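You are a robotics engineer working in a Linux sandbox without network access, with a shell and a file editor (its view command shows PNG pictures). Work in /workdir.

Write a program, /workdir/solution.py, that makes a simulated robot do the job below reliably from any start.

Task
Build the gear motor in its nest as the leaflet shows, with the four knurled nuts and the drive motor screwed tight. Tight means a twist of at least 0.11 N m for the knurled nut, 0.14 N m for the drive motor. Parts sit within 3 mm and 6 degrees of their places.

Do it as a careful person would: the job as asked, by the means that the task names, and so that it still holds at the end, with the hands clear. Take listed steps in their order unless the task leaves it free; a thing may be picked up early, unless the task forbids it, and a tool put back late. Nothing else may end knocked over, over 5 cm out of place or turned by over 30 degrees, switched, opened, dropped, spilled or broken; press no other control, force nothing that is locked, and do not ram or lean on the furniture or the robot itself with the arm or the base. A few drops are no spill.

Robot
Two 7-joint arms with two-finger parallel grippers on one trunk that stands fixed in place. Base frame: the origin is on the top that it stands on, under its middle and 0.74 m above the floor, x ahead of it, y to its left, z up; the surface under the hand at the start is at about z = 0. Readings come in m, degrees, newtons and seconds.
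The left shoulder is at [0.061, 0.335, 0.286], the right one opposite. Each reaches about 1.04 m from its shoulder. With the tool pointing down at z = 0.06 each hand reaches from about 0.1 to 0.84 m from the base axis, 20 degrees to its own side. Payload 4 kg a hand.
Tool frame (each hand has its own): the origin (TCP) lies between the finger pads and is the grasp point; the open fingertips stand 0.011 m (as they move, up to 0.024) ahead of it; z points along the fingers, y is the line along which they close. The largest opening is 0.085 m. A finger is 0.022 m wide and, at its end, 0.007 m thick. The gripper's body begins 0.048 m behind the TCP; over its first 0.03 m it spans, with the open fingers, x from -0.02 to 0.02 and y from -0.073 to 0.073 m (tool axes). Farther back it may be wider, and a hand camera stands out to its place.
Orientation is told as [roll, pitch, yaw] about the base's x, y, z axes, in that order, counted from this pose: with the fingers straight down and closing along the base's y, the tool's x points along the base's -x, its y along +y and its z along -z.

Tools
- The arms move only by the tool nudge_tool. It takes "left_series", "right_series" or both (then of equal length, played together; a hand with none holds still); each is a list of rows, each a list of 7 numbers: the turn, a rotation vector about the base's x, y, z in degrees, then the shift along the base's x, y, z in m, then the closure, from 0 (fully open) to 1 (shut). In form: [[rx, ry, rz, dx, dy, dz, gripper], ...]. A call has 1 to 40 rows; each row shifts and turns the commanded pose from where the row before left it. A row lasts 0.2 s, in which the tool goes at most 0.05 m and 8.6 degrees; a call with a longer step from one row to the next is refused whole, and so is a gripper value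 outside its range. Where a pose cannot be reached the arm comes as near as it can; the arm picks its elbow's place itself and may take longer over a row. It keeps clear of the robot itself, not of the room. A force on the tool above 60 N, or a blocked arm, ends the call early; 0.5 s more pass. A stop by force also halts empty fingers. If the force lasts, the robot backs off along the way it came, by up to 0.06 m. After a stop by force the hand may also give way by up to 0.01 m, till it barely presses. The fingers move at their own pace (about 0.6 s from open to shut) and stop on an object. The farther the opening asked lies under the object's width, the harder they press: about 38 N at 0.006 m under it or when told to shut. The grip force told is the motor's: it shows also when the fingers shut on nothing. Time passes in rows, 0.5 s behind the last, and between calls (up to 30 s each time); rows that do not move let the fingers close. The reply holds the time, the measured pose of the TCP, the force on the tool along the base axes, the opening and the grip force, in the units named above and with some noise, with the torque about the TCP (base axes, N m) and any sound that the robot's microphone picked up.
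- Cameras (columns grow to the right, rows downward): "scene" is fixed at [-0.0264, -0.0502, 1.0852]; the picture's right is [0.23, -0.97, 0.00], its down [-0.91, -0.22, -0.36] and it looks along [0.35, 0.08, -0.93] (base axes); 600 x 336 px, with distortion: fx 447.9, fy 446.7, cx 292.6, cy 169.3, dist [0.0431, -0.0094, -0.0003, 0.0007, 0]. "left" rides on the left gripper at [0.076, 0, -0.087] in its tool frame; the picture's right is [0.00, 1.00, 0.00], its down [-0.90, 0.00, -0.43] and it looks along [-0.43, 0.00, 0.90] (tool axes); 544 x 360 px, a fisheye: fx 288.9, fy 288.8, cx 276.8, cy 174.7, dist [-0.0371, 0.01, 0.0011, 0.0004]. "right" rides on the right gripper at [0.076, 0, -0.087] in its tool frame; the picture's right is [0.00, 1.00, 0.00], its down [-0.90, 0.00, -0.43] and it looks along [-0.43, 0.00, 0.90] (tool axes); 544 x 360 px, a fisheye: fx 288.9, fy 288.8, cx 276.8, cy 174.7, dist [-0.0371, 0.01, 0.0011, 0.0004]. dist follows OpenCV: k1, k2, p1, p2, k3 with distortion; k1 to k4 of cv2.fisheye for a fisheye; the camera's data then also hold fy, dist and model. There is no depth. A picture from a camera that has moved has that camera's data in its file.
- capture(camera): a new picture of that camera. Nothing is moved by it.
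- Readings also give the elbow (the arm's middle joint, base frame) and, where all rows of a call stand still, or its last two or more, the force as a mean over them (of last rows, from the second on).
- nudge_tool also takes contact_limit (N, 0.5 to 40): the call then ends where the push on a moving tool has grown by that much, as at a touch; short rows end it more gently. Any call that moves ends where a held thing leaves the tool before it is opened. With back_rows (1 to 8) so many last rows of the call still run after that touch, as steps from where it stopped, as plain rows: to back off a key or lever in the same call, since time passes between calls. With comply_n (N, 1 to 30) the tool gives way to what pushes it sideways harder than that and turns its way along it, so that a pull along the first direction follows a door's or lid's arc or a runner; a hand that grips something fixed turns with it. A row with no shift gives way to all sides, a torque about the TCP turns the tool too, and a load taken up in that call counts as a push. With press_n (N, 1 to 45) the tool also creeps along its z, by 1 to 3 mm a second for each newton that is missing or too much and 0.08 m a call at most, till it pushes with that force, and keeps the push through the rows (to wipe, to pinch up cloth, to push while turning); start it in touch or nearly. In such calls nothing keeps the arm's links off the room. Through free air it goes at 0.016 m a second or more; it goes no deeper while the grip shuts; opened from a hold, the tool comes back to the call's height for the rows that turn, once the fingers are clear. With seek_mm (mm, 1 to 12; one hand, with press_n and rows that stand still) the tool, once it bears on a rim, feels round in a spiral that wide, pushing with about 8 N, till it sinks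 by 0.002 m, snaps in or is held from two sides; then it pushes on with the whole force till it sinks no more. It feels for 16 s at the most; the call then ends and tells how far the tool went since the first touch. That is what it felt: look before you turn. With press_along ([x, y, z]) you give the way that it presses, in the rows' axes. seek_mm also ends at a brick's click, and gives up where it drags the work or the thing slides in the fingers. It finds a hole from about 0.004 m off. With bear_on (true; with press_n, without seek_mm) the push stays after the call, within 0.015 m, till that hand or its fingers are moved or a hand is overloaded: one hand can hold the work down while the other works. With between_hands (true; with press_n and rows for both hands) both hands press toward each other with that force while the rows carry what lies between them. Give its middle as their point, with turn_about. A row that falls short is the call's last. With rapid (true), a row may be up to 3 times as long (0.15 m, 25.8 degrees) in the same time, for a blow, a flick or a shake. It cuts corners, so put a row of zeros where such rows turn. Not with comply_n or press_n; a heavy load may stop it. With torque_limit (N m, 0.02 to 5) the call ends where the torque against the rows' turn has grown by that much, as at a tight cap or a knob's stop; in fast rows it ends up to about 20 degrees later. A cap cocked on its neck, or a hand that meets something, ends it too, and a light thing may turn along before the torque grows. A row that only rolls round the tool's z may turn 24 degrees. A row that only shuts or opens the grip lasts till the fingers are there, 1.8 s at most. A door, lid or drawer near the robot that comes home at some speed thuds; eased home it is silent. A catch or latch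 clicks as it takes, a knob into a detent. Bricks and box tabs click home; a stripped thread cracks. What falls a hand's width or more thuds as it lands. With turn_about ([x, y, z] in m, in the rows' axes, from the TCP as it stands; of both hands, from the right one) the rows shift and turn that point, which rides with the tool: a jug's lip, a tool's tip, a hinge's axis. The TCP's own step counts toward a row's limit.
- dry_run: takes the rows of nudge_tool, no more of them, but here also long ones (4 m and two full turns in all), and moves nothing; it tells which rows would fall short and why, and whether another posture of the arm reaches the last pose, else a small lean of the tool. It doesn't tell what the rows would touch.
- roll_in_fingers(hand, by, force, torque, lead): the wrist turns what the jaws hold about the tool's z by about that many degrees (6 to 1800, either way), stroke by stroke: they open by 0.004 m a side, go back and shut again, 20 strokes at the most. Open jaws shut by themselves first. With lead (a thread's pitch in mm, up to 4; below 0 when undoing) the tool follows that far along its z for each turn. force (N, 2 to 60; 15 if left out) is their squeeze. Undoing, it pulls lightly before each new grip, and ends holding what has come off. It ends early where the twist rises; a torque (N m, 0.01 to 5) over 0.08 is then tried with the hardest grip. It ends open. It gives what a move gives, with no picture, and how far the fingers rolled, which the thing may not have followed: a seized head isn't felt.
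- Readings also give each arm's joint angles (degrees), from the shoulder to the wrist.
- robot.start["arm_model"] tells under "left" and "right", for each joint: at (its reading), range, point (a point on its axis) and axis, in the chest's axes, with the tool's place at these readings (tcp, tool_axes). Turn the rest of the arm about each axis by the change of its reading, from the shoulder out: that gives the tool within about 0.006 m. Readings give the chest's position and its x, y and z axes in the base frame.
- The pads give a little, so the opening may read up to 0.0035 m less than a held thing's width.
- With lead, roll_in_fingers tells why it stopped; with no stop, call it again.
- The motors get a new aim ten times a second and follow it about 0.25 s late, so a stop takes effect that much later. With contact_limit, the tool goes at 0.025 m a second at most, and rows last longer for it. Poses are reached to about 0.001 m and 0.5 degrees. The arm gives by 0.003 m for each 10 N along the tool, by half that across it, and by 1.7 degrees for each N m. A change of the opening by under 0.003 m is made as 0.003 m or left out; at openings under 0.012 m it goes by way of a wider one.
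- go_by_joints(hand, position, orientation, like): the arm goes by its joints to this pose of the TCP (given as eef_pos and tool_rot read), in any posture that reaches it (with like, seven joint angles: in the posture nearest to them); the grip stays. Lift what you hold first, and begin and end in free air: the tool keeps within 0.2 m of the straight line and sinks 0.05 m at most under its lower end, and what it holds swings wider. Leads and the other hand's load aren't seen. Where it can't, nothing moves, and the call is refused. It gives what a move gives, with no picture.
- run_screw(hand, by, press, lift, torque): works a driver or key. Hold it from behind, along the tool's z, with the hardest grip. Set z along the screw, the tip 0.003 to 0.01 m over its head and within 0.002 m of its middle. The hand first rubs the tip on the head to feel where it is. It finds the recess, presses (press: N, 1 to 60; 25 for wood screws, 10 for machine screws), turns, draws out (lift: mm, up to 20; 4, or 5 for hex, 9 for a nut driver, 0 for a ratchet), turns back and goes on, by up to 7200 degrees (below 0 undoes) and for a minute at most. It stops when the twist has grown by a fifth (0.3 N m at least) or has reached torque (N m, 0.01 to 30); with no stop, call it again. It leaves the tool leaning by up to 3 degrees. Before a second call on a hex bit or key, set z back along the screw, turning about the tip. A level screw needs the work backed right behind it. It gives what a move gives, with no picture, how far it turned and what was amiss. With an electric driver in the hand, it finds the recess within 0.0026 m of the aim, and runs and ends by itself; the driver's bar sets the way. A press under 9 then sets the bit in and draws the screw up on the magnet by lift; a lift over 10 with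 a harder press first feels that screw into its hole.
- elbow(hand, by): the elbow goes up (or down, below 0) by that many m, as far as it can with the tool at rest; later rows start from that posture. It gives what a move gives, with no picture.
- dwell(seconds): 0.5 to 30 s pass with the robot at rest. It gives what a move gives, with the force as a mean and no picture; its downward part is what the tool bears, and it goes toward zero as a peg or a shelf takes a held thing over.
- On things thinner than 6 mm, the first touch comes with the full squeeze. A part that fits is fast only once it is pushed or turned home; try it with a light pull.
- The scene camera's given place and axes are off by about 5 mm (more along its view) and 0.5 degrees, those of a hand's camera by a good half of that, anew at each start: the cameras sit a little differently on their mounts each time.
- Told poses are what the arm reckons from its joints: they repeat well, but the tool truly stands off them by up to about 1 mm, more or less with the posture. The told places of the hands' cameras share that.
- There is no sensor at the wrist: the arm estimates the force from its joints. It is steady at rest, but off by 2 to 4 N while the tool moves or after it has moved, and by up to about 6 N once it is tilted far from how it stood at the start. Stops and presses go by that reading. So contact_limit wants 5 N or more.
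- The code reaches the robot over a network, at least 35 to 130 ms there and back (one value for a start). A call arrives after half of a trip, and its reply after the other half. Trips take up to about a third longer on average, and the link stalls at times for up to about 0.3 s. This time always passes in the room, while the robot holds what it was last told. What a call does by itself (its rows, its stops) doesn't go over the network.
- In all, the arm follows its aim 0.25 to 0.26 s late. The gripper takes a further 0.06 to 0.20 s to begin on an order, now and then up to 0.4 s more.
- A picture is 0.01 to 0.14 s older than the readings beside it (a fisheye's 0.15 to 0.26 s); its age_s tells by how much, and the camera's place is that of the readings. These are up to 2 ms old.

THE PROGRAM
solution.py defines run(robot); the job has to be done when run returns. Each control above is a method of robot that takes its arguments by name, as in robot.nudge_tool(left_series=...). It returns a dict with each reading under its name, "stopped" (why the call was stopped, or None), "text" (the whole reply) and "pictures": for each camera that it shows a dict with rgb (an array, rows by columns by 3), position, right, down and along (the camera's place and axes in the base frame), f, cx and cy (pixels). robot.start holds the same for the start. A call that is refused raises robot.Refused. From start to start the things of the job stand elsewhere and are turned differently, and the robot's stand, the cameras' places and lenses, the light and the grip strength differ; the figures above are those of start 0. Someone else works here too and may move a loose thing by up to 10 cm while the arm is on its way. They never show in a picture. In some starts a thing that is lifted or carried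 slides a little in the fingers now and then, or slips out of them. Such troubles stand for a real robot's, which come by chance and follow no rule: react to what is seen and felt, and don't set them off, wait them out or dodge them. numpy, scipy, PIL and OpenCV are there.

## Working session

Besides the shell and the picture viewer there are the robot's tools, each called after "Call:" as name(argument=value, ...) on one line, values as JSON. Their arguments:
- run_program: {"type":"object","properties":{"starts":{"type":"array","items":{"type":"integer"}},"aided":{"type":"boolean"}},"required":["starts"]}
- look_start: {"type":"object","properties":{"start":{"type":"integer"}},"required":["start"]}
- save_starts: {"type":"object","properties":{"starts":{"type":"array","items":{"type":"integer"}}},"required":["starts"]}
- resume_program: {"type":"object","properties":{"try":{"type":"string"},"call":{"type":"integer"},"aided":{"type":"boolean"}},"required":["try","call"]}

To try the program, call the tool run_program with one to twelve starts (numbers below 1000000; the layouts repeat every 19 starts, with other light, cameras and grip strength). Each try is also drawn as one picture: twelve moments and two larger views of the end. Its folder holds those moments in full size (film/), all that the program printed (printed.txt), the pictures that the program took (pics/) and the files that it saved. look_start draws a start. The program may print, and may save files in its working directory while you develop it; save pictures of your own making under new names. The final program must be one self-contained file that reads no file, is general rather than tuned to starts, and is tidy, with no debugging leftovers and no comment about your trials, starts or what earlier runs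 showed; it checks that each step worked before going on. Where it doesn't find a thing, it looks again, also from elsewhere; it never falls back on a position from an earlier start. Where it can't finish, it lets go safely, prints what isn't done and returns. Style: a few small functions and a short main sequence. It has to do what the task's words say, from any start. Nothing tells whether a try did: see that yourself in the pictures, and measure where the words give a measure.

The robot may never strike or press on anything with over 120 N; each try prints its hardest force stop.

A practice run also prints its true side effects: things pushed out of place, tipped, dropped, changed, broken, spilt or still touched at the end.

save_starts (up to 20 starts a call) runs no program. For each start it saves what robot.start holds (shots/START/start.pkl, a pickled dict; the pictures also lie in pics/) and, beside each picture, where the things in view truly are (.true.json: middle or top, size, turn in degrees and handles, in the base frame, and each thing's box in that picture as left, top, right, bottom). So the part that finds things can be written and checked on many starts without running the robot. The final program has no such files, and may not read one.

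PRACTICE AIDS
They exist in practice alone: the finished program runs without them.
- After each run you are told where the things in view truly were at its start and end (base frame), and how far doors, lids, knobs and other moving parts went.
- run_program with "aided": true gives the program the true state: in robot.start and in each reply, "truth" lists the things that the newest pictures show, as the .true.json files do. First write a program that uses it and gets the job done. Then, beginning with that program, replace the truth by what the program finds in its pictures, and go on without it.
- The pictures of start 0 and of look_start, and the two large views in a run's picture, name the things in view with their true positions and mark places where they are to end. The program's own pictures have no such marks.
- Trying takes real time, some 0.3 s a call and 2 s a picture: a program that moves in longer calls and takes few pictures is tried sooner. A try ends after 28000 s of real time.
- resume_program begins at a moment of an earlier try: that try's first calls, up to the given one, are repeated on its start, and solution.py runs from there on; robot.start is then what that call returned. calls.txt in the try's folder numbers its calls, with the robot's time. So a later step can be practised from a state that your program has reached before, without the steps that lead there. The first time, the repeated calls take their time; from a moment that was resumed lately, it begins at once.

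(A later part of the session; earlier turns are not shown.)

```bash
cd /workdir && cat p1.py
```

```text
"""Builds the gear motor in its nest, step by step as the leaflet shows.

Lengths are in mm, angles in degrees, poses are 4x4 matrices. A hand's pose has z pointing away from
the fingers, y along the line on which they close and its camera toward -x. A part's pose lies in the
middle of its top face.
"""
from collections import namedtuple
from contextlib import suppress
from dataclasses import dataclass
from functools import cached_property, lru_cache
from itertools import islice

import cv2
import numpy as np
from numpy.linalg import inv, norm
from scipy.ndimage import gaussian_filter1d
from scipy.spatial.distance import cdist
from scipy.spatial.transform import Rotation


class Trouble(Exception):
    """A step did not work and can be tried again."""


class Failure(Exception):
    """The job cannot go on."""


# ---------------------------------------------------------------- geometry

def wrap(angle, period=360.0):
    return (angle + period / 2) % period - period / 2


def heading(angle):
    return np.array([np.cos(np.radians(angle)), np.sin(np.radians(angle))])


def direction(vector):
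    return np.degrees(np.arctan2(vector[1], vector[0]))


def pose(position=(0, 0, 0), yaw=0.0, tilt=0.0, roll=0.0):
    T = np.eye(4)
    T[:3, :3] = Rotation.from_euler('xyz', [roll, tilt, yaw], degrees=True).as_matrix()
    T[:3, 3] = position
    return T


def raised(T, height):
    return pose((0, 0, height)) @ T


def yaw_of(T):
    return direction((T[1, 1], -T[0, 1]))


def tilt_of(T):
    return direction((T[2, 2], -T[2, 0]))


def upright(T):
    return T[2, 2] > 0.99


def apply(T, points):
    return np.asarray(points) @ T[:3, :3].T + T[:3, 3]


def difference(goal, now):
    """The turn and the shift that lead from one pose to another, as in a row."""
    turn = Rotation.from_matrix(goal[:3, :3] @ now[:3, :3].T).as_rotvec(degrees=True)
    return np.r_[turn, goal[:3, 3] - now[:3, 3]]


# ---------------------------------------------------------------- the parts
# An outline has a row for each edge point: place, outward normal, tangent, and 1 if it is lighter
# outside, -1 if it is darker, 0 if either may be.

def circle(radius, z=0.0, at=(0, 0), n=32, lighter=0):
    normals = heading(np.arange(n) * 360 / n).T
    return np.array([[*(at + radius * a), z, *a, 0, -a[1], a[0], 0, lighter] for a in normals])


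def square(half, z=0.0, n=10, lighter=0):
    side = np.array([[half, u * half, z, 1, 0, 0, 0, 1, 0, lighter] for u in np.linspace(-0.8, 0.8, n)])
    return np.vstack([moved(side, pose(yaw=a)) for a in (0, 90, 180, 270)])


def moved(outline, T):
    return np.c_[apply(T, outline[:, :3]), outline[:, 3:6] @ T[:3, :3].T, outline[:, 6:9] @ T[:3, :3].T, outline[:, 9]]


class Solid(namedtuple('Solid', 'radius top bottom at square', defaults=((0, 0), False))):
    """An upright cylinder or square block."""

    def rims(self):
        return np.vstack([square(self.radius, z) if self.square else circle(self.radius, z, self.at, int(2.6 * self.radius))
                          for z in (self.top, self.bottom)])

    def flanks(self, eye):
        side = heading(direction(eye) + 90)
        return [[*(self.at + self.radius * normal), z, *normal, 0, 0, 0, 1, 0] for normal in (side, -side)
                for z in np.arange(self.bottom + 1, self.top, 2) if not self.square]

    def contains(self, points):
        across = norm(points[..., :2] - self.at, np.inf if self.square else 2, axis=-1)
        return (across < self.radius - 0.2) & (points[..., 2] < self.top - 0.2) & (points[..., 2] > self.bottom + 0.2)


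@dataclass(frozen=True, eq=False)
class Part:
    name: str
    kind: str
    colour: str
    outline: np.ndarray  # of its top face
    solids: list         # the widest first
    hole: float          # radius of the hole in its middle
    rests: tuple = (0,)  # the tilts at which it can lie on the bench
    bite: float = 0      # how far the fingertips reach below its top face
    seat: float = 0      # top face above the nest's floor when it is home
    entry: float = 0     # height above home at which it first meets the other parts
    guided: float = 0    # height above home below which it is in, and may be let go
    proud: float = 0     # height above home to which the fingers bring it
    racked: float = 0    # foot above the bench while it waits in the rack
    tall: float = 0      # studs or pins above its top face
    sided: bool = False  # only a low step tells its top from its underside
    pitch: float = 0
    torque: float = 0

    @property
    def square(self):
        return self.solids[0].square

    @property
    def width(self):
        return 2 * self.solids[0].radius

    @property
    def radius(self):
        return self.width / 2 * (2 ** 0.5 if self.square else 1)

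    @property
    def length(self):
        return -min(solid.bottom for solid in self.solids)

    @property
    def waist(self):
        """The point at which it is taken when it lies."""
        return np.array([0, 0, max(self.solids[0].bottom / 2, -14)])

    @cached_property
    def rims(self):
        return np.vstack([solid.rims() for solid in self.solids])

    def resting(self, place, yaw=0, tilt=0):
        """Its pose on the bench, with the waist over this place."""
        T = pose((0, 0, 0), yaw, tilt)
        lowest = min(apply(T, self.rims[:, :3])[:, 2].min(), self.tall * T[2, 2])
        return pose((*(place - apply(T, self.waist)[:2]), -lowest)) @ T

    def contour(self, eye):
        """The edges that are seen from this point, given in the part's frame."""
        outline = np.vstack([self.rims, *[row for solid in self.solids for row in solid.flanks(eye)]])
        rays = outline[:, None, :3] + np.arange(1, 60, 1.5)[:, None] * eye / norm(eye)
        return outline[~np.any([solid.contains(rays).any(1) for solid in self.solids], 0)]


def turned(*steps):
    """The solids of a round part, from the radius and length of each step."""
    levels = -np.cumsum([0, *[length for _, length in steps]])
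    return [Solid(radius, top, bottom) for (radius, _), top, bottom in zip(steps, levels, levels[1:])]


def block(width, length):
    return [Solid(width / 2, 0, -length, square=True)]


STUDS = np.array([(22, 22), (-22, -22), (22, -22), (-22, 22)])
PINS = 13 * heading(np.array([60, 180, 300])).T
STUD_TOP = 71
PEDESTAL = (50, 62, 8)  # half length, half width and height of the plate that the nest stands on
RACK = (60, -215)       # its middle, from the nest

BOLT_HOLES = np.vstack([circle(2.3, at=stud, n=12, lighter=1) for stud in STUDS])
RING = np.vstack([square(28), circle(21.7), BOLT_HOLES])
PLANET = np.vstack([circle(8), circle(2, n=16, lighter=1)])
NEST_HOLE = circle(7.8, n=64, lighter=1)

NEST = Part('nest', 'nest', 'white', np.vstack([square(39.1, 3.6, 6, -1), square(28.5, 3.6, 6), NEST_HOLE]),
            block(78, 32), hole=7.8)
FLANGE = Part('output flange', 'flange', 'steel', np.vstack([square(28), circle(8, lighter=1)]),
              block(56, 16) + [Solid(2, 55, 0, stud) for stud in STUDS],
              hole=8, rests=(0, 90, 180), bite=9, seat=16, entry=5, guided=2, tall=55)
BUSH = Part('bronze bush', 'bush', 'gold', np.vstack([circle(11), circle(4.2, n=20, lighter=1)]), turned((11, 6), (8, 12)),
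            hole=4.2, rests=(0, 75, 90, 180), bite=5, seat=22, entry=13)
OUTPUT_CARRIER = Part('output carrier', 'carrier', 'steel', circle(18.2, n=48), turned((19, 4.5), (4, 39)),
                      hole=0, rests=(0, 68.5, 141.5, 180), bite=6, seat=27, entry=39, guided=30, tall=9.5)
BRASS_PLANET = Part('brass planet gear', 'planet', 'gold', PLANET, turned((8, 10)),
                    hole=2, rests=(0, 90), bite=4.5, seat=37.3, entry=10, guided=8.3, proud=6.5)
GREY_RING = Part('grey ring gear', 'frame', 'steel', RING, block(56, 23),
                 hole=21.7, rests=(0, 90), bite=16, seat=39, entry=55, guided=40)
BLACK_CARRIER = Part('black carrier', 'carrier', 'black', circle(19, n=48), turned((19, 4), (5.5, 10)),
                     hole=0, rests=(0, 36, 90, 141.5, 180), bite=3.2, seat=43.2, entry=11, guided=2.5, racked=36.6, tall=9.5)
WHITE_PLANET = Part('white planet gear', 'planet', 'white', PLANET, turned((8, 10)),
                    hole=2, rests=(0, 90), bite=4.5, seat=53.4, entry=10, guided=8.3, proud=6.5)
BLACK_RING = Part('black ring gear', 'frame', 'black', RING, block(56, 16),
                  hole=21.7, rests=(0, 90), bite=12, seat=55, entry=32, guided=12)
PLATE = Part('motor plate', 'frame', 'blue', np.vstack([square(28), circle(8.4, 1.7, lighter=1), BOLT_HOLES]),
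             block(56, 9) + [Solid(14, 2, 0)], hole=8.4, rests=(0, 90), bite=7, seat=64, entry=16, guided=3.5, sided=True)
NUT = Part('knurled nut', 'screw', 'red', np.vstack([circle(7.3), circle(2, n=16, lighter=1)]), turned((7.5, 12), (5, 2)),
           hole=2, rests=(0, 90), bite=9.5, seat=78, entry=7, guided=5.6, proud=4.3, sided=True, pitch=0.7, torque=0.18)
MOTOR = Part('drive motor', 'screw', 'black', circle(14, n=48), turned((14, 38), (8, 7), (5, 14)),
             hole=0, rests=(90,), bite=20, seat=104, entry=21, guided=5.5, proud=3.5, racked=24, tall=2,
             pitch=1.0, torque=0.25)

MIDDLE = (0, 0)
LEAFLET = [(FLANGE, MIDDLE), (BUSH, MIDDLE), (OUTPUT_CARRIER, MIDDLE),
           *[(BRASS_PLANET, pin) for pin in PINS], (GREY_RING, MIDDLE), (BLACK_CARRIER, MIDDLE),
           *[(WHITE_PLANET, pin) for pin in PINS], (BLACK_RING, MIDDLE), (PLATE, MIDDLE),
           *[(NUT, stud) for stud in STUDS], (MOTOR, MIDDLE)]


# ---------------------------------------------------------------- pictures

CAMERA_MOUNT = pose((-76, 0, 87), tilt=-25.5) @ pose(yaw=90, roll=180)


@lru_cache
def unhidden(shape):
    """The pixels of a hand camera that the open gripper and the lens's rim leave free."""
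    rows, columns = np.indices(shape)
    x, y = columns - shape[1] / 2 - 5, rows - shape[0] / 2 + 5
    free = (np.hypot(x, y) < 285) & ((y < 37) | ((abs(x) < 85) & (y < 160)))
    return cv2.erode(free.astype(np.float32), np.ones((7, 7)), borderValue=0)


class View:
    """A picture from a hand's camera."""

    def __init__(self, picture, arm):
        self.arm, self.hand = arm, arm.pose
        self.focal = np.array([picture['f'], picture['fy']])
        self.centre = np.array([picture['cx'], picture['cy']])
        self.distortion = [*picture['dist'][::-1], 1]
        self.rgb = cv2.GaussianBlur(picture['rgb'].astype(np.float32), (0, 0), 0.7)

    @property
    def camera(self):
        return self.hand @ self.arm.mount

    @cached_property
    def colours(self):
        """Masks of the parts' colours, 0 to 255; the green mat tells the cast and the strength of the light."""
        log = np.log(self.rgb + 8)
        u, v = log[..., 1] - log[..., 0], log[..., 1] - log[..., 2]
        green = (u > 0.3) & (u < 0.85) & (v > 0.1) & (v < 0.55)
        if green.sum() < 500:
            raise Trouble('the bench is not in view')
        u, v = u - np.median(u[green]) + 0.56, v - np.median(v[green]) + 0.31
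        light = self.rgb.max(2) / np.median(self.rgb[green, 1])
        red = (u < -0.3) & (v < 0.25 - 0.3 * u)
        gold = (v - 0.55 * u > 0.25) & (v > 0.2) & (u < 0.25) & ~red
        grey = (u < 0.28) & ~red & ~gold
        gold &= self.rgb[..., 0] > 0.6 * cv2.dilate(self.rgb[..., 0] * gold, np.ones((13, 13)))
        masks = dict(mat=(u > 0.28) & (v > 0.05) & (v < 0.6), red=red, gold=gold, blue=(v < -0.2) & (u > 0.3),
                     white=grey & (light > 0.75), steel=grey * np.clip(0.3 + light, 0, 1),
                     black=grey * np.clip(2.4 - 2 * light, 0, 1))
        return {name: (255 * mask).astype(np.uint8) for name, mask in masks.items()}

    def project(self, points):
        q = apply(inv(self.camera), points)
        r = np.maximum(np.hypot(q[..., 0], q[..., 1]), 1e-9)
        angle = np.arctan2(r, q[..., 2])
        bent = angle * np.polyval(self.distortion, np.minimum(angle, 1.3) ** 2)
        return q[..., :2] * (bent / r)[..., None] * self.focal + self.centre

    def sample(self, pixels, image=None):
        method = cv2.INTER_CUBIC if image is None else cv2.INTER_LINEAR
        return cv2.remap(self.rgb if image is None else image, pixels.astype(np.float32), None, method)

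    def edges(self, outline, reach):
        """For each point of the outline the strongest edge within reach: its pixel, normal and weight."""
        points, normals = outline[:, :3], outline[:, 3:6]
        pixels = self.project(points)
        along = self.project(points + 0.1 * outline[:, 6:9]) - pixels
        along /= norm(along, axis=1, keepdims=True) + 1e-12
        across = along[:, ::-1] * [1, -1]
        across *= np.sign(((self.project(points + 0.1 * normals) - pixels) * across).sum(1))[:, None]
        steps = np.arange(-reach - 1, reach + 1.01, 0.25)
        line = pixels[:, None] + steps[:, None] * across[:, None]
        profile = sum(self.sample(line + k * along[:, None]) for k in (-0.7, 0, 0.7)) / 3
        change = profile[:, 4:] - profile[:, :-4]
        slope = norm(change, axis=2) * (change.sum(2) * outline[:, 9:] >= 0)
        k, i = np.arange(len(pixels)), slope[:, 2:-2].argmax(1) + 2
        before, peak, after = slope[k, i - 2], slope[k, i], slope[k, i + 2]
        finer = np.clip(0.25 * (before - after) / np.minimum(before - 2 * peak + after, -1e-6), -0.5, 0.5)
        weight = (peak >= np.maximum(before, after)) * np.clip((peak - 3) / 10, 0, 1)
        return pixels + (steps[i + 2] + finer)[:, None] * across, across, weight


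def solve(views, outlines, place, spread, reaches):
    """Find the unknowns x at whose pose place(x) each view's outline lies on edges; also the share that does."""
    x = np.zeros(len(spread))
    for reach in reaches:
        found = [view.edges(moved(outline, place(x * spread)), reach) for view, outline in zip(views, outlines)]
        strength = np.concatenate([edge[2] for edge in found])

        def misfit(x):
            T = place(x * spread)
            return np.concatenate([((view.project(apply(T, outline[:, :3])) - pixels) * normals).sum(1)
                                   for view, outline, (pixels, normals, _) in zip(views, outlines, found)])
        for _ in range(4):
            r = misfit(x)
            J = np.stack([(misfit(x + d) - r) / 1e-3 for d in 1e-3 * np.eye(len(x))], 1)
            w = strength / (1 + (r / (0.3 * reach)) ** 2)
            x -= np.linalg.solve(J.T @ (w[:, None] * J) + np.eye(len(x)), J.T @ (w * r) + x)
    return x * spread, np.mean((strength > 0.1) & (abs(misfit(x)) < 0.8))


def fit(views, outlines, guess, spread):
    """The pose near a guess that suits the views; spread says how far x, y, z, yaw and tilt may be off."""
    def place(x):
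        return pose(guess[:3, 3] + x[:3], yaw_of(guess) + x[3], tilt_of(guess) + x[4])
    x, quality = solve(views, outlines, place, spread, (4, 2.5, 1.5, 1.5))
    return place(x), quality


def sharpest(views, outlines, T, shifts, blur=0.6):
    """T, shifted so that the pictures have most contrast across the outlines; and that contrast."""
    score = 0
    for view, outline in zip(views, outlines):
        outline = moved(outline, T)
        inner, outer = (view.sample(view.project(outline[:, :3] + s * outline[:, 3:6] + shifts[:, None])) for s in (-blur, blur))
        contrast = norm(outer - inner, axis=-1) * ((outer - inner).sum(-1) * outline[:, 9] >= 0)
        score += np.sqrt(np.minimum(contrast, 50)).mean(1)
    return pose(shifts[score.argmax()]) @ T, score.max()


def sideways(reach, step):
    steps = np.arange(-reach // step, reach // step + 1) * step
    return np.array([(x, y, 0) for x in steps for y in steps if np.hypot(x, y) <= reach])


def upward(low, high):
    return np.outer(np.arange(low, high, 0.25), (0, 0, 1))


def make_out(views, part, place):
    """How the part lies on the bench near this place, if it may have fallen over; and how well that fits."""
    def contours(T):
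        return [part.contour(apply(inv(T), view.camera[:3, 3])) for view in views]
    results = []
    for tilt in part.rests:
        poses = [part.resting(place, yaw, tilt) for yaw in range(0, 360 if tilt % 180 else 90 if part.square else 1, 12)]
        guesses = [sharpest(views, contours(T), T, sideways(18, 2), 1.5) for T in poses]
        for T, _ in sorted(guesses, key=lambda guess: -guess[1])[:3]:
            free = tilt % 180 > 0
            for _ in range(2):
                T, quality = fit(views, contours(T), T, (3, 3, 0, 6 * (free or part.square), 0.1 * free))
            results.append((T, quality))
    return max(results, key=lambda result: result[1] - 0.1 * upright(result[0]))


def upside_down(view, part, T):
    """Whether the face at T is the part's underside; the step's wall shows as a dark arc on one face only."""
    step = part.solids[1]
    arc = heading(direction(view.camera[:2, 3] - T[:2, 3]) + np.arange(-30, 31, 5)).T
    points = np.array([[(*(r * a), 0) for a in arc] for r in step.radius + np.linspace(-2.5, 2.5, 21)]) + T[:3, 3]
    light = view.sample(view.project(points)).max(2).mean(1)
    darkest = (2 * light[6:-6] / (light[:-12] + light[12:])).min()
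    return (darkest < 0.93) != (step.top > 0)


def pin_yaw(views, T):
    """The direction of a carrier's pins: where all three show an upright edge on either side."""
    ring = 13 * heading(np.arange(0, 360, 0.25)).T
    points = np.array([[(*p, z) for z in np.arange(1.5, 9.1, 0.75)] for p in ring]) + T[:3, 3]
    score = 0
    for view in views:
        side = np.cross(points - view.camera[:3, 3], [0, 0, 1])
        side /= norm(side, axis=-1, keepdims=True)
        a, b, c, d = (view.sample(view.project(points + s * side)) for s in (-2.15, -1.35, 1.35, 2.15))
        score += np.sqrt(norm(a - b, axis=-1) * norm(c - d, axis=-1)).mean(1).reshape(3, -1).sum(0)
    return gaussian_filter1d(score, 6, mode='wrap').argmax() / 4


# ---------------------------------------------------------------- the bench, as a map

CELL = 2
COLUMNS = np.array([(60, 330), (60, -330), (0, 0)])  # where the two arms and the mast stand on the bench
GRID = np.dstack(np.meshgrid(np.arange(-140, 1060, CELL), np.arange(-680, 680, CELL), indexing='ij'))
OFF_ROBOT = np.min([norm(GRID - column, axis=-1) for column in COLUMNS], 0)
LEVELS = (2, 5, 8, 11, 15, 19, 24, 30, 37, 45, 54, 64, 76, 90, 110, 135, 165, 200, 240, 280)


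def cells(points):
    index = np.round((np.asarray(points)[..., :2] - GRID[0, 0]) / CELL).astype(int)
    return tuple(np.moveaxis(np.clip(index, 0, np.array(GRID.shape[:2]) - 1), -1, 0))


def distances(place):
    return norm(GRID - place, axis=-1)


def covered(points, margin):
    """The cells under the convex hull of these points."""
    hull = cv2.convexHull(np.transpose(cells(points)[::-1]).astype(np.int32))
    return grown(cv2.fillConvexPoly(np.zeros(GRID.shape[:2], np.uint8), hull, 1), margin) > 0


def footprint(part, T, margin):
    return covered(apply(T, part.rims[:, :3]), margin)


def grown(image, radius):
    size = 2 * int(radius / CELL) + 1
    return cv2.dilate(image.astype(np.float32), cv2.getStructuringElement(cv2.MORPH_ELLIPSE, (size, size)))


def depth_inside(mask):
    return CELL * cv2.distanceTransform(np.pad(mask, 1).astype(np.uint8), cv2.DIST_L2, 5)[1:-1, 1:-1]


def band(image, inner, outer):
    """The mean over a ring round each cell."""
    n = int(outer / CELL) + 1
    r = CELL * np.hypot(*np.mgrid[-n:n + 1, -n:n + 1])
    kernel = np.clip(np.minimum(r - inner, outer - r) / CELL + 0.5, 0, 1)
    return cv2.filter2D(image, -1, kernel / kernel.sum())


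def from_above(views, z, *colours):
    """Maps of these colours at height z, from 0 to 1; steep views count most."""
    def strip(places):
        points = np.dstack([places, np.full(places.shape[:2], z)])
        total, weights = 0, 1e-4
        for view in views:
            pixels, ray = view.project(points), view.camera[:3, 3] - points
            weight = view.sample(pixels, unhidden(view.rgb.shape[:2])) * (ray[..., 2] / norm(ray, axis=-1)) ** 8
            total = total + weight * np.array([view.sample(pixels, view.colours[c]) for c in colours])
            weights = weights + weight
        return (total / weights / 255).astype(np.float32)
    return np.concatenate([strip(places) for places in np.array_split(GRID, 15)], axis=1)


def likeness(views, part, z):
    """For each cell, how much it looks like the middle of the part's top face at height z; and its colour."""
    colour, mat = from_above(views, z, part.colour, 'mat')
    score = band(colour, part.hole + 1 if part.hole > 2 else -2, part.width / 2 - 1.5)
    score -= band(colour, part.radius + 2.5, part.radius + 6.5)
    if part.hole > 2:
        score -= band(colour, -2, 0.7 * part.hole) * (1 if part.hole > 20 else 0.3)
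    return score * np.minimum(1, 0.3 + 2 * band(mat, part.radius + 6, part.radius + 36)), colour


def best_place(part, z, score, colour):
    """The rough pose of the part at the best cell; a square's yaw comes from its corners."""
    T = pose((*GRID[np.unravel_index(score.argmax(), score.shape)], z))
    if not part.square:
        return T
    corners = abs(distances(T[:2, 3]) / (part.width / 2) - 1.2) < 0.2
    angles = np.radians(direction((GRID[corners] - T[:2, 3]).T))
    return T @ pose(yaw=np.angle((colour[corners] * np.exp(4j * angles)).sum(), deg=True) / 4 - 45)


class Bench:
    """What a round of pictures tells: where the mat is, how high things stand on it, where parts may be."""

    def __init__(self, views):
        self.views = views
        self.mat = from_above(views, 0, 'mat')[0] > 0.5
        _, labels, stats, _ = cv2.connectedComponentsWithStats(cv2.erode(self.mat.astype(np.uint8), None))
        hull = cv2.convexHull(cv2.findNonZero((labels == 1 + stats[1:, 4].argmax()).astype(np.uint8)))
        self.inland = depth_inside(cv2.fillConvexPoly(np.zeros(self.mat.shape, np.uint8), hull, 1))
        self.likeness = {}
        self.fixed = np.zeros(self.mat.shape, np.float32)  # heights of the nest, built up, and of its plate
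        self.rack = np.zeros(self.mat.shape, bool)

    @cached_property
    def searched(self):
        return (self.inland > 20) & (self.heights < 120)

    @cached_property
    def heights(self):
        """Space is free where some picture shows the mat through it."""
        heights = np.zeros(self.mat.shape, np.float32)
        for z, above in zip(LEVELS, LEVELS[1:]):
            supported = grown(heights >= z, 16) > 0 if z > LEVELS[0] else True
            possible = supported & (self.inland > min(10 + 0.7 * z, 100)) & (OFF_ROBOT > (150 if z > 50 else 0))
            points = np.c_[GRID[possible], np.full(possible.sum(), z)]
            seen = np.zeros(len(points))
            for view in self.views:
                rows, columns = view.rgb.shape[:2]
                u, v = np.clip(np.round(view.project(points)), 0, [columns - 1, rows - 1]).astype(int).T
                shown = unhidden((rows, columns))[v, u]
                filled = shown * view.colours['mat'][v, u] == 0
                points, seen = points[filled], (seen + shown)[filled]
            heights[cells(points[seen >= 2])] = above
        return heights

    def reserve(self, nest):
        """Put the nest into the map as it is known to be."""
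        x, y = np.moveaxis((GRID - nest[:2, 3]) @ nest[:2, :2], -1, 0)
        out = np.maximum(abs(x), abs(y))
        plate = (abs(x) < PEDESTAL[0]) & (abs(y) < PEDESTAL[1])
        self.fixed[:] = np.select([out < 30, out < 40, plate], [NEST.length + STUD_TOP, NEST.length + 4, PEDESTAL[2]])
        self.rack = (abs(x - RACK[0]) < 16) & (abs(y - RACK[1]) < 110)
        self.heights[plate] = 0
        self.searched &= out > 40

    def find(self, part, count=1, fringe=False):
        """The likeliest poses of the part, standing upright in the rack or on the mat, or else on the mat's fringe."""
        top = part.racked + part.length
        if part not in self.likeness:
            self.likeness[part] = likeness(self.views, part, top)
        score, colour = self.likeness[part]
        zone = self.searched & ((self.inland <= 45) == fringe) & (~self.rack | (part.racked > 0))
        score, found = score * zone, []
        while len(found) < count and score.max() > 0.25:
            T = best_place(part, top, score, colour)
            found.append(raised(T, self.fixed[cells(T[:3, 3])]))
            score[footprint(part, T, 4)] = 0
        return found

    def stock(self, parts):
        """Where these parts stand."""
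        return [(part, T) for part in set(parts) for T in self.find(part, parts.count(part))]

    def strays(self, part, others, bare):
        """The places of things that may be the part lying down; first those where the mat was bare before."""
        colour, mat = from_above(self.views, 10, part.colour, 'mat')
        things = (mat < 0.3) & (self.inland > 45) & (OFF_ROBOT > 75) & (grown(self.fixed + self.rack, 4) == 0)
        for other, T in self.stock([other for other in others if other is not part]):
            things &= ~footprint(other, T, 6)
        places = []
        for mask in (things & (depth_inside(bare) > 8), things):
            count, labels = cv2.connectedComponents(grown(mask, 4).astype(np.uint8))
            patches = [mask & (labels == i) for i in range(1, count)]
            for patch in sorted(patches, key=lambda patch: -colour[patch].sum()):
                size, place = patch.sum() * (CELL / part.width) ** 2, GRID[patch].mean(0)
                alike = 0.1 < size < 3 and 0 < self.heights[patch].max() < 100 and colour[patch].mean() > 0.2
                if alike and all(norm(place - other) > 15 for other in places):
                    places.append(place)
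        return places

    def take(self, part, T):
        self.heights[footprint(part, T, 4 if upright(T) else 10)] = 0
        self.searched &= ~footprint(part, T, 0)

    def put(self, part, T):
        top = max(apply(T, part.rims[:, :3])[:, 2].max(), T[2, 3] + part.tall * T[2, 2])
        np.maximum(self.heights, top * footprint(part, T, 0), out=self.heights)

    def edge_room(self, balls):
        """How far these balls stay inside the mat's edges, beyond which there may be a wall."""
        return (self.inland[cells(balls)] - balls[:, 3]).min()

    def lift(self, points):
        """How far these points have to rise to pass over everything."""
        return (grown(np.maximum(self.heights, self.fixed), 10)[cells(points)] + 10 - points[..., 2]).max()

    def room(self, part, T):
        """A function that tells how much room, up to 10 mm, some points have among the part's neighbours."""
        heights = np.maximum(np.where(footprint(part, T, 3 if upright(T) else 10), 0, self.heights), self.fixed)
        maps = np.array([grown(heights, radius) for radius in (0, 2, 4, 6, 8)])

        def measure(points):
            gaps = (points[:, 2] - maps[(slice(None), *cells(points))]).min(1)
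            return 2 * (gaps > 0.5).sum() + 0.2 * min(gaps[0], 0)
        return measure

    def free_places(self, near):
        """Places with bare mat all round, the nearest first."""
        room = depth_inside(self.mat & (self.heights + self.fixed + self.rack == 0))[::10, ::10].ravel()
        places = GRID[::10, ::10].reshape(-1, 2)
        cost = norm(places - near, axis=1) - 8 * np.minimum(room, 85)
        return [places[i] for i in cost.argsort() if room[i] > 50]
```

```bash
cd /workdir && cat devtail.py fliptail.py build.sh; ls runs | tail -30
```

```text
# ======== development logging
import pickle, resource, time, traceback
np.set_printoptions(suppress=True, precision=2, linewidth=220)
LOG = dict(views=[], fits=[], maps=[], truth=[])
CTX = dict(job=None, stack=[], t0=time.time())
def _t(): return '%5.0f' % CTX['job'].arms[0].readings['t']
_out = open('log.txt', 'w'); _print = print
def print(*a): _print(*a, file=_out, flush=True); CTX['last'] = a
def say(*a): _print(_t(), *a, file=_out, flush=True)
def show(T): return f'{T[:3,3]} y{yaw_of(T):.1f}' + (f' t{tilt_of(T):.1f}' if abs(tilt_of(T)) > 0.6 else '')
def hook(cls, name, after=None, before=None):
    f = getattr(cls, name)
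    def g(self, *a, **k):
        CTX['stack'].append(name)
        try:
            if before: before(self, *a, **k)
            r = f(self, *a, **k)
            if after: after(self, r, *a, **k)
            return r
        except Trouble as e:
            if not getattr(e, 'told', 0): say('   TROUBLE', CTX['stack'][1:], str(e)[:200]); e.told = 1
            raise
        finally: CTX['stack'].pop()
    setattr(cls, name, g)
def _look(arm, v):
    v.i = len(LOG['views']); j = CTX['job']
    LOG['views'].append(dict(hand=v.hand, mount=arm.mount, side=arm.side, t=arm.readings['t'], tag=[s for s in CTX['stack'] if s not in ('look', 'look_from')][-1], step=CTX.get('step'),
        cam=dict(f=v.focal[0], fy=v.focal[1], cx=v.centre[0], cy=v.centre[1], dist=v.distortion[::-1][1:]), held=j.grip and j.grip.held, truth=arm.readings.get('truth')))
hook(Arm, 'look', _look)
def _true(job, r):
    g = job.grip; c = (g.arm.pose @ g.held)[:3, 3]
    for t in g.arm.readings.get('truth') or []:
        if t['name'] == g.part.name and norm(np.array(t['centre'][:2]) * 1000 - c[:2]) < 25:
            say('   TRUE held', (inv(g.arm.pose) @ [*(np.array(t['centre']) * 1000), 1])[:3] - g.held[:3, 3], 'top %.1f' % (t['foot_top_z'][1] * 1000 - c[2] - g.part.tall), 'tilt', t['tilt'])
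hook(Job, 'sits_true', _true)
_fit = fit
def fit(views, outlines, guess, spread):
    T, q = _fit(views, outlines, guess, spread)
    tag = CTX['stack'][-1]
    if tag == 'examine': return T, q
    LOG['fits'].append(dict(tag=tag, views=[v.i for v in views], outline=outlines[0], guess=guess, T=T, q=q, step=CTX.get('step')))
    if tag == 'sits_true': say(f'   held v{views[-1].i} q{q:.2f}', (inv(views[0].hand) @ T)[:3, 3] - CTX['job'].grip.held[:3, 3])
    else: say(f'   fit {tag} v{views[-1].i} q{q:.2f} d', show(inv(guess) @ T), 'z%.1f' % T[2, 3])
    return T, q
_make_out = make_out
def make_out(views, part, place):
    t = time.process_time(); T, q = _make_out(views, part, place)
    LOG['fits'].append(dict(tag='make_out', views=[v.i for v in views], outline=part.contour(apply(inv(T), views[1].camera[:3, 3])), guess=place, T=T, q=q, step=CTX.get('step')))
    say(f'   make_out v{views[-1].i} q{q:.2f}', place, show(T), 'cpu %.0f' % (time.process_time() - t))
    for t in views[0].arm.readings.get('truth') or []:
        if norm(np.array(t['centre'][:2]) * 1000 - place) < 40: say('   TRUE', t['name'], np.array(t['centre']) * 1000, t['tilt'])
    return T, q
_upside_down = upside_down
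def upside_down(*a):
    r = _upside_down(*a)
    if r: say('   UPSIDE DOWN')
    return r
_pin_yaw = pin_yaw
def pin_yaw(views, T):
    a = _pin_yaw(views, T); say('   pins', a, [float(_pin_yaw([v], T)) for v in views]); return a
def _init(job, r, robot): CTX['job'] = job
hook(Job, '__init__', _init)
def _add(job, part, place):
    if len(LEAFLET) - len(job.steps) >= STOP_AFTER: raise Failure('DEV END')
    CTX['step'] = part.name; say('==', part.name, 'real %.0f' % (time.time() - CTX['t0']))
hook(Job, 'add', None, _add)
hook(Job, 'map', lambda job, r, views: LOG['maps'].append(dict(views=[v.i for v in views], heights=job.bench.heights.astype(np.uint16), mounts=[a.mount for a in job.arms], nests=[a.nest for a in job.arms])))
hook(Job, 'survey', lambda job, r: say('survey', len(job.bench.views)))
hook(Job, 'calibrate', lambda job, r, arm, nest: say('calib', arm.side, show(arm.nest), (arm.mount - CAMERA_MOUNT)[:3, 3]))
_solve = solve
def solve(views, outlines, place, spread, reaches):
    x, q = _solve(views, outlines, place, spread, reaches)
    if len(spread) == 9: say('   solve', x, 'q%.2f' % q)
    return x, q
def _plan(job, r, part, T, place, blocked=()):
    g, h = r; say('  plan', show(T), g.arm.side, 'tw%.0f t%.0f' % (g.arm.twist(h), tilt_of(h)), 'direct' if g.direct else 'RESTAGE', 'room', job.bench.room(part, T)(apply(h, hand_points(g.width + 8))), 'm%.0f' % job.margin(g.arm, h), 'BLOCKED %d' % len(blocked) if blocked else '')
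hook(Job, 'plan', _plan)
hook(Arm, 'reaches', lambda arm, r, goals: r or say('   dry run short', show(goals[-1])))
hook(Job, 'grasp', lambda job, r, *a: say('  picked w%.1f' % job.grip.arm.width, 'f', job.grip.arm.readings[job.grip.arm.side + '_finger_force'], show(job.grip.held)) if r else say('  GRASP BLOCKED'))
def _lower(arm, r, z, force=6, step=2.5):
    if CTX['stack'][-2] == 'touch' and step == 2 and r > 6.5: say('   felt %.1f' % (r - 5))
    if CTX['stack'][-2] in ('insert', 'set_down') and step < 5 or r > 1.5 and CTX['stack'][-2] != 'touch': say('   lower', CTX['stack'][-2], 'left %.2f' % r, np.array(arm.readings[arm.side + '_ft_force']), arm.pose[:2, 3] - CTX['xy'])
hook(Arm, 'lower', _lower, lambda arm, *a, **k: CTX.update(xy=arm.pose[:2, 3]))
hook(Job, 'set_down', lambda job, r: say('  set down', show(r)))
hook(Job, 'touch', lambda job, r, *a: say('   touch %.2f' % r))
hook(Job, 'seen_home', lambda job, r, *a: say('   seen', r, 'body', show(job.body), 'spin %.1f' % job.spin))
hook(Job, 'insert', lambda job, r, *a: r or say('   INSERT FAILED'))
hook(Bench, 'strays', lambda b, r, *a: say('   strays', np.array(r)))
def _call(arm, r, control, **k):
    if control == 'roll_in_fingers': say('   roll', r['fingers rolled'], r['stopped'], show(inv(arm.nest) @ arm.pose), 'w%.1f' % arm.width, 'real %.0f' % (time.time() - CTX['t0']))
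    elif r.get('stopped') and 'contact_limit' not in k: say('   STOP', CTX['stack'], r['stopped'][:160])
    elif 'press_n' in k: say('   press', k['press_n'], k.get('seek_mm'), show(inv(arm.nest) @ arm.pose), np.array(r[arm.side + '_ft_force']), [l[:200] for l in r['text'].split('\n') if 'first touch' in l])
    if 'out of reach' in r['text']: say('   SHORT', CTX['stack'][-4:], [l[:200] for l in r['text'].split('\n') if 'out of reach' in l])
    for l in r['text'].split('\n'):
        if any(w in l for w in ('heard', 'sound', 'microphone')): say('   SOUND', l[:120])
hook(Arm, 'call', _call)
for _n in ('sight', 'examine', 'search', 'pick', 'leave', 'screw', 'press_in', 'take_again', 'go_to_rest', 'finish', 'prepare'): hook(Job, _n)
for _n in ('go', 'settle'): hook(Arm, _n)
_run = run
def run(robot):
    try: _run(robot)
    except Exception: _print(traceback.format_exc(), file=_out, flush=True); raise
    finally:
        pickle.dump(LOG, open('log.pkl', 'wb')); say('end real %.0f' % (time.time() - CTX['t0']), 'MB', resource.getrusage(resource.RUSAGE_SELF).ru_maxrss // 1024); _print(*[str(x)[:90] for x in CTX.get('last', ())])


# ======== fault injection: aim the bush off; drop parts; turn parts over by telling the job that they lie upside down
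rng = np.random.default_rng()
_press_in = Job.press_in
def press_in(job, grip, place):
    if job.holding() and not CTX.get('injected'):
        CTX['injected'] = 1; arm = grip.arm; e = rng.uniform(0.5, 1.2) * heading(rng.uniform(0, 360))
        say('INJECT', e); arm.settle(arm.pose @ pose((*e, 0)), 0.15)
    return _press_in(job, grip, place)
Job.press_in = press_in
SKIP = []
_find, _strays = Bench.find, Bench.strays
def find(b, part, count=1, fringe=False):
    if part is not NUT or not SKIP or 'search' not in CTX['stack'][-1:]: return _find(b, part, count, fringe)
    return [T for T in _find(b, part, count + 3, fringe) if all(norm(T[:2, 3] - s) > 20 for s in SKIP)][:count]
Bench.find = find
Bench.strays = lambda b, part, *a: [p for p in _strays(b, part, *a) if all(norm(p - s) > 20 for s in SKIP)]
def _run(robot):
    job = Job(robot); job.prepare()
    for _ in range(2):
        try: job.add(*job.steps[0]); say('in place', job.steps.pop(0)[0].name)
        except Failure as e: say('FAILURE', e); job.finish()
    tests = [(NUT, 'drop'), [(BLACK_CARRIER, 'drop'), (BLACK_CARRIER, 'drop'), (PLATE, 'lie'), (NUT, 'lie')][rng.integers(4)]]
    for part, how in tests:
        CTX['step'] = part.name; say('==', part.name, how, 'real %.0f' % (time.time() - CTX['t0'])); CTX['stack'].append('test')
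        place = STUDS[0] if part is NUT else MIDDLE
        found = job.bench.find(part, 4); T = found[0] if found else None
        if part is NUT: SKIP[:] = [G[:2, 3] for G in found[1:]]
        for _ in range(5):
            try:
                if how == 'lie':
                    T = job.search(part, place) if T is None else job.sight(*job.plan(part, T, place), T)
                    T = part.resting(T[:2, 3], yaw_of(T), 180); how = None
                job.fetch(part, T, place)
                if how == 'drop':
                    arm = job.grip.arm; how = None
                    G = max((arm.above(np.array([*p, rng.uniform(110, 150)]), 0) @ pose(tilt=rng.uniform(0, 50)) for p in job.bench.free_places(job.nest[:2, 3])[:8]), key=lambda G: min(job.margin(arm, G), 60))
                    job.travel(arm, G); job.let_go(20); raise Trouble('dropped')
                say('   FETCHED'); job.travel(job.grip.arm, raised(job.grip.arm.pose, 80)); say('   sits', job.sits_true())
                job.set_down(); job.stand_back()
                break
            except Trouble as e:
                say('   RETRY', e); job.stand_back(); T = None
        else: job.finish(); job.grip = None
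    job.finish()
#!/bin/sh
cat p1.py p2.py > solution.py
if [ "$1" != final ]; then cat devtail.py >> solution.py; echo "STOP_AFTER = ${1:-99}" >> solution.py; fi
python -m py_compile solution.py
031_start37
031_start38
031_start39
031_start40
031_start41
032_start33
033_start33
034_start33
035_start33
036_start33
037_start0
037_start10
037_start12
037_start14
037_start2
037_start3
037_start5
037_start8
038_start1
038_start11
038_start13
038_start14
038_start15
038_start33
038_start4
038_start5
038_start6
038_start7
038_start8
038_start9
```

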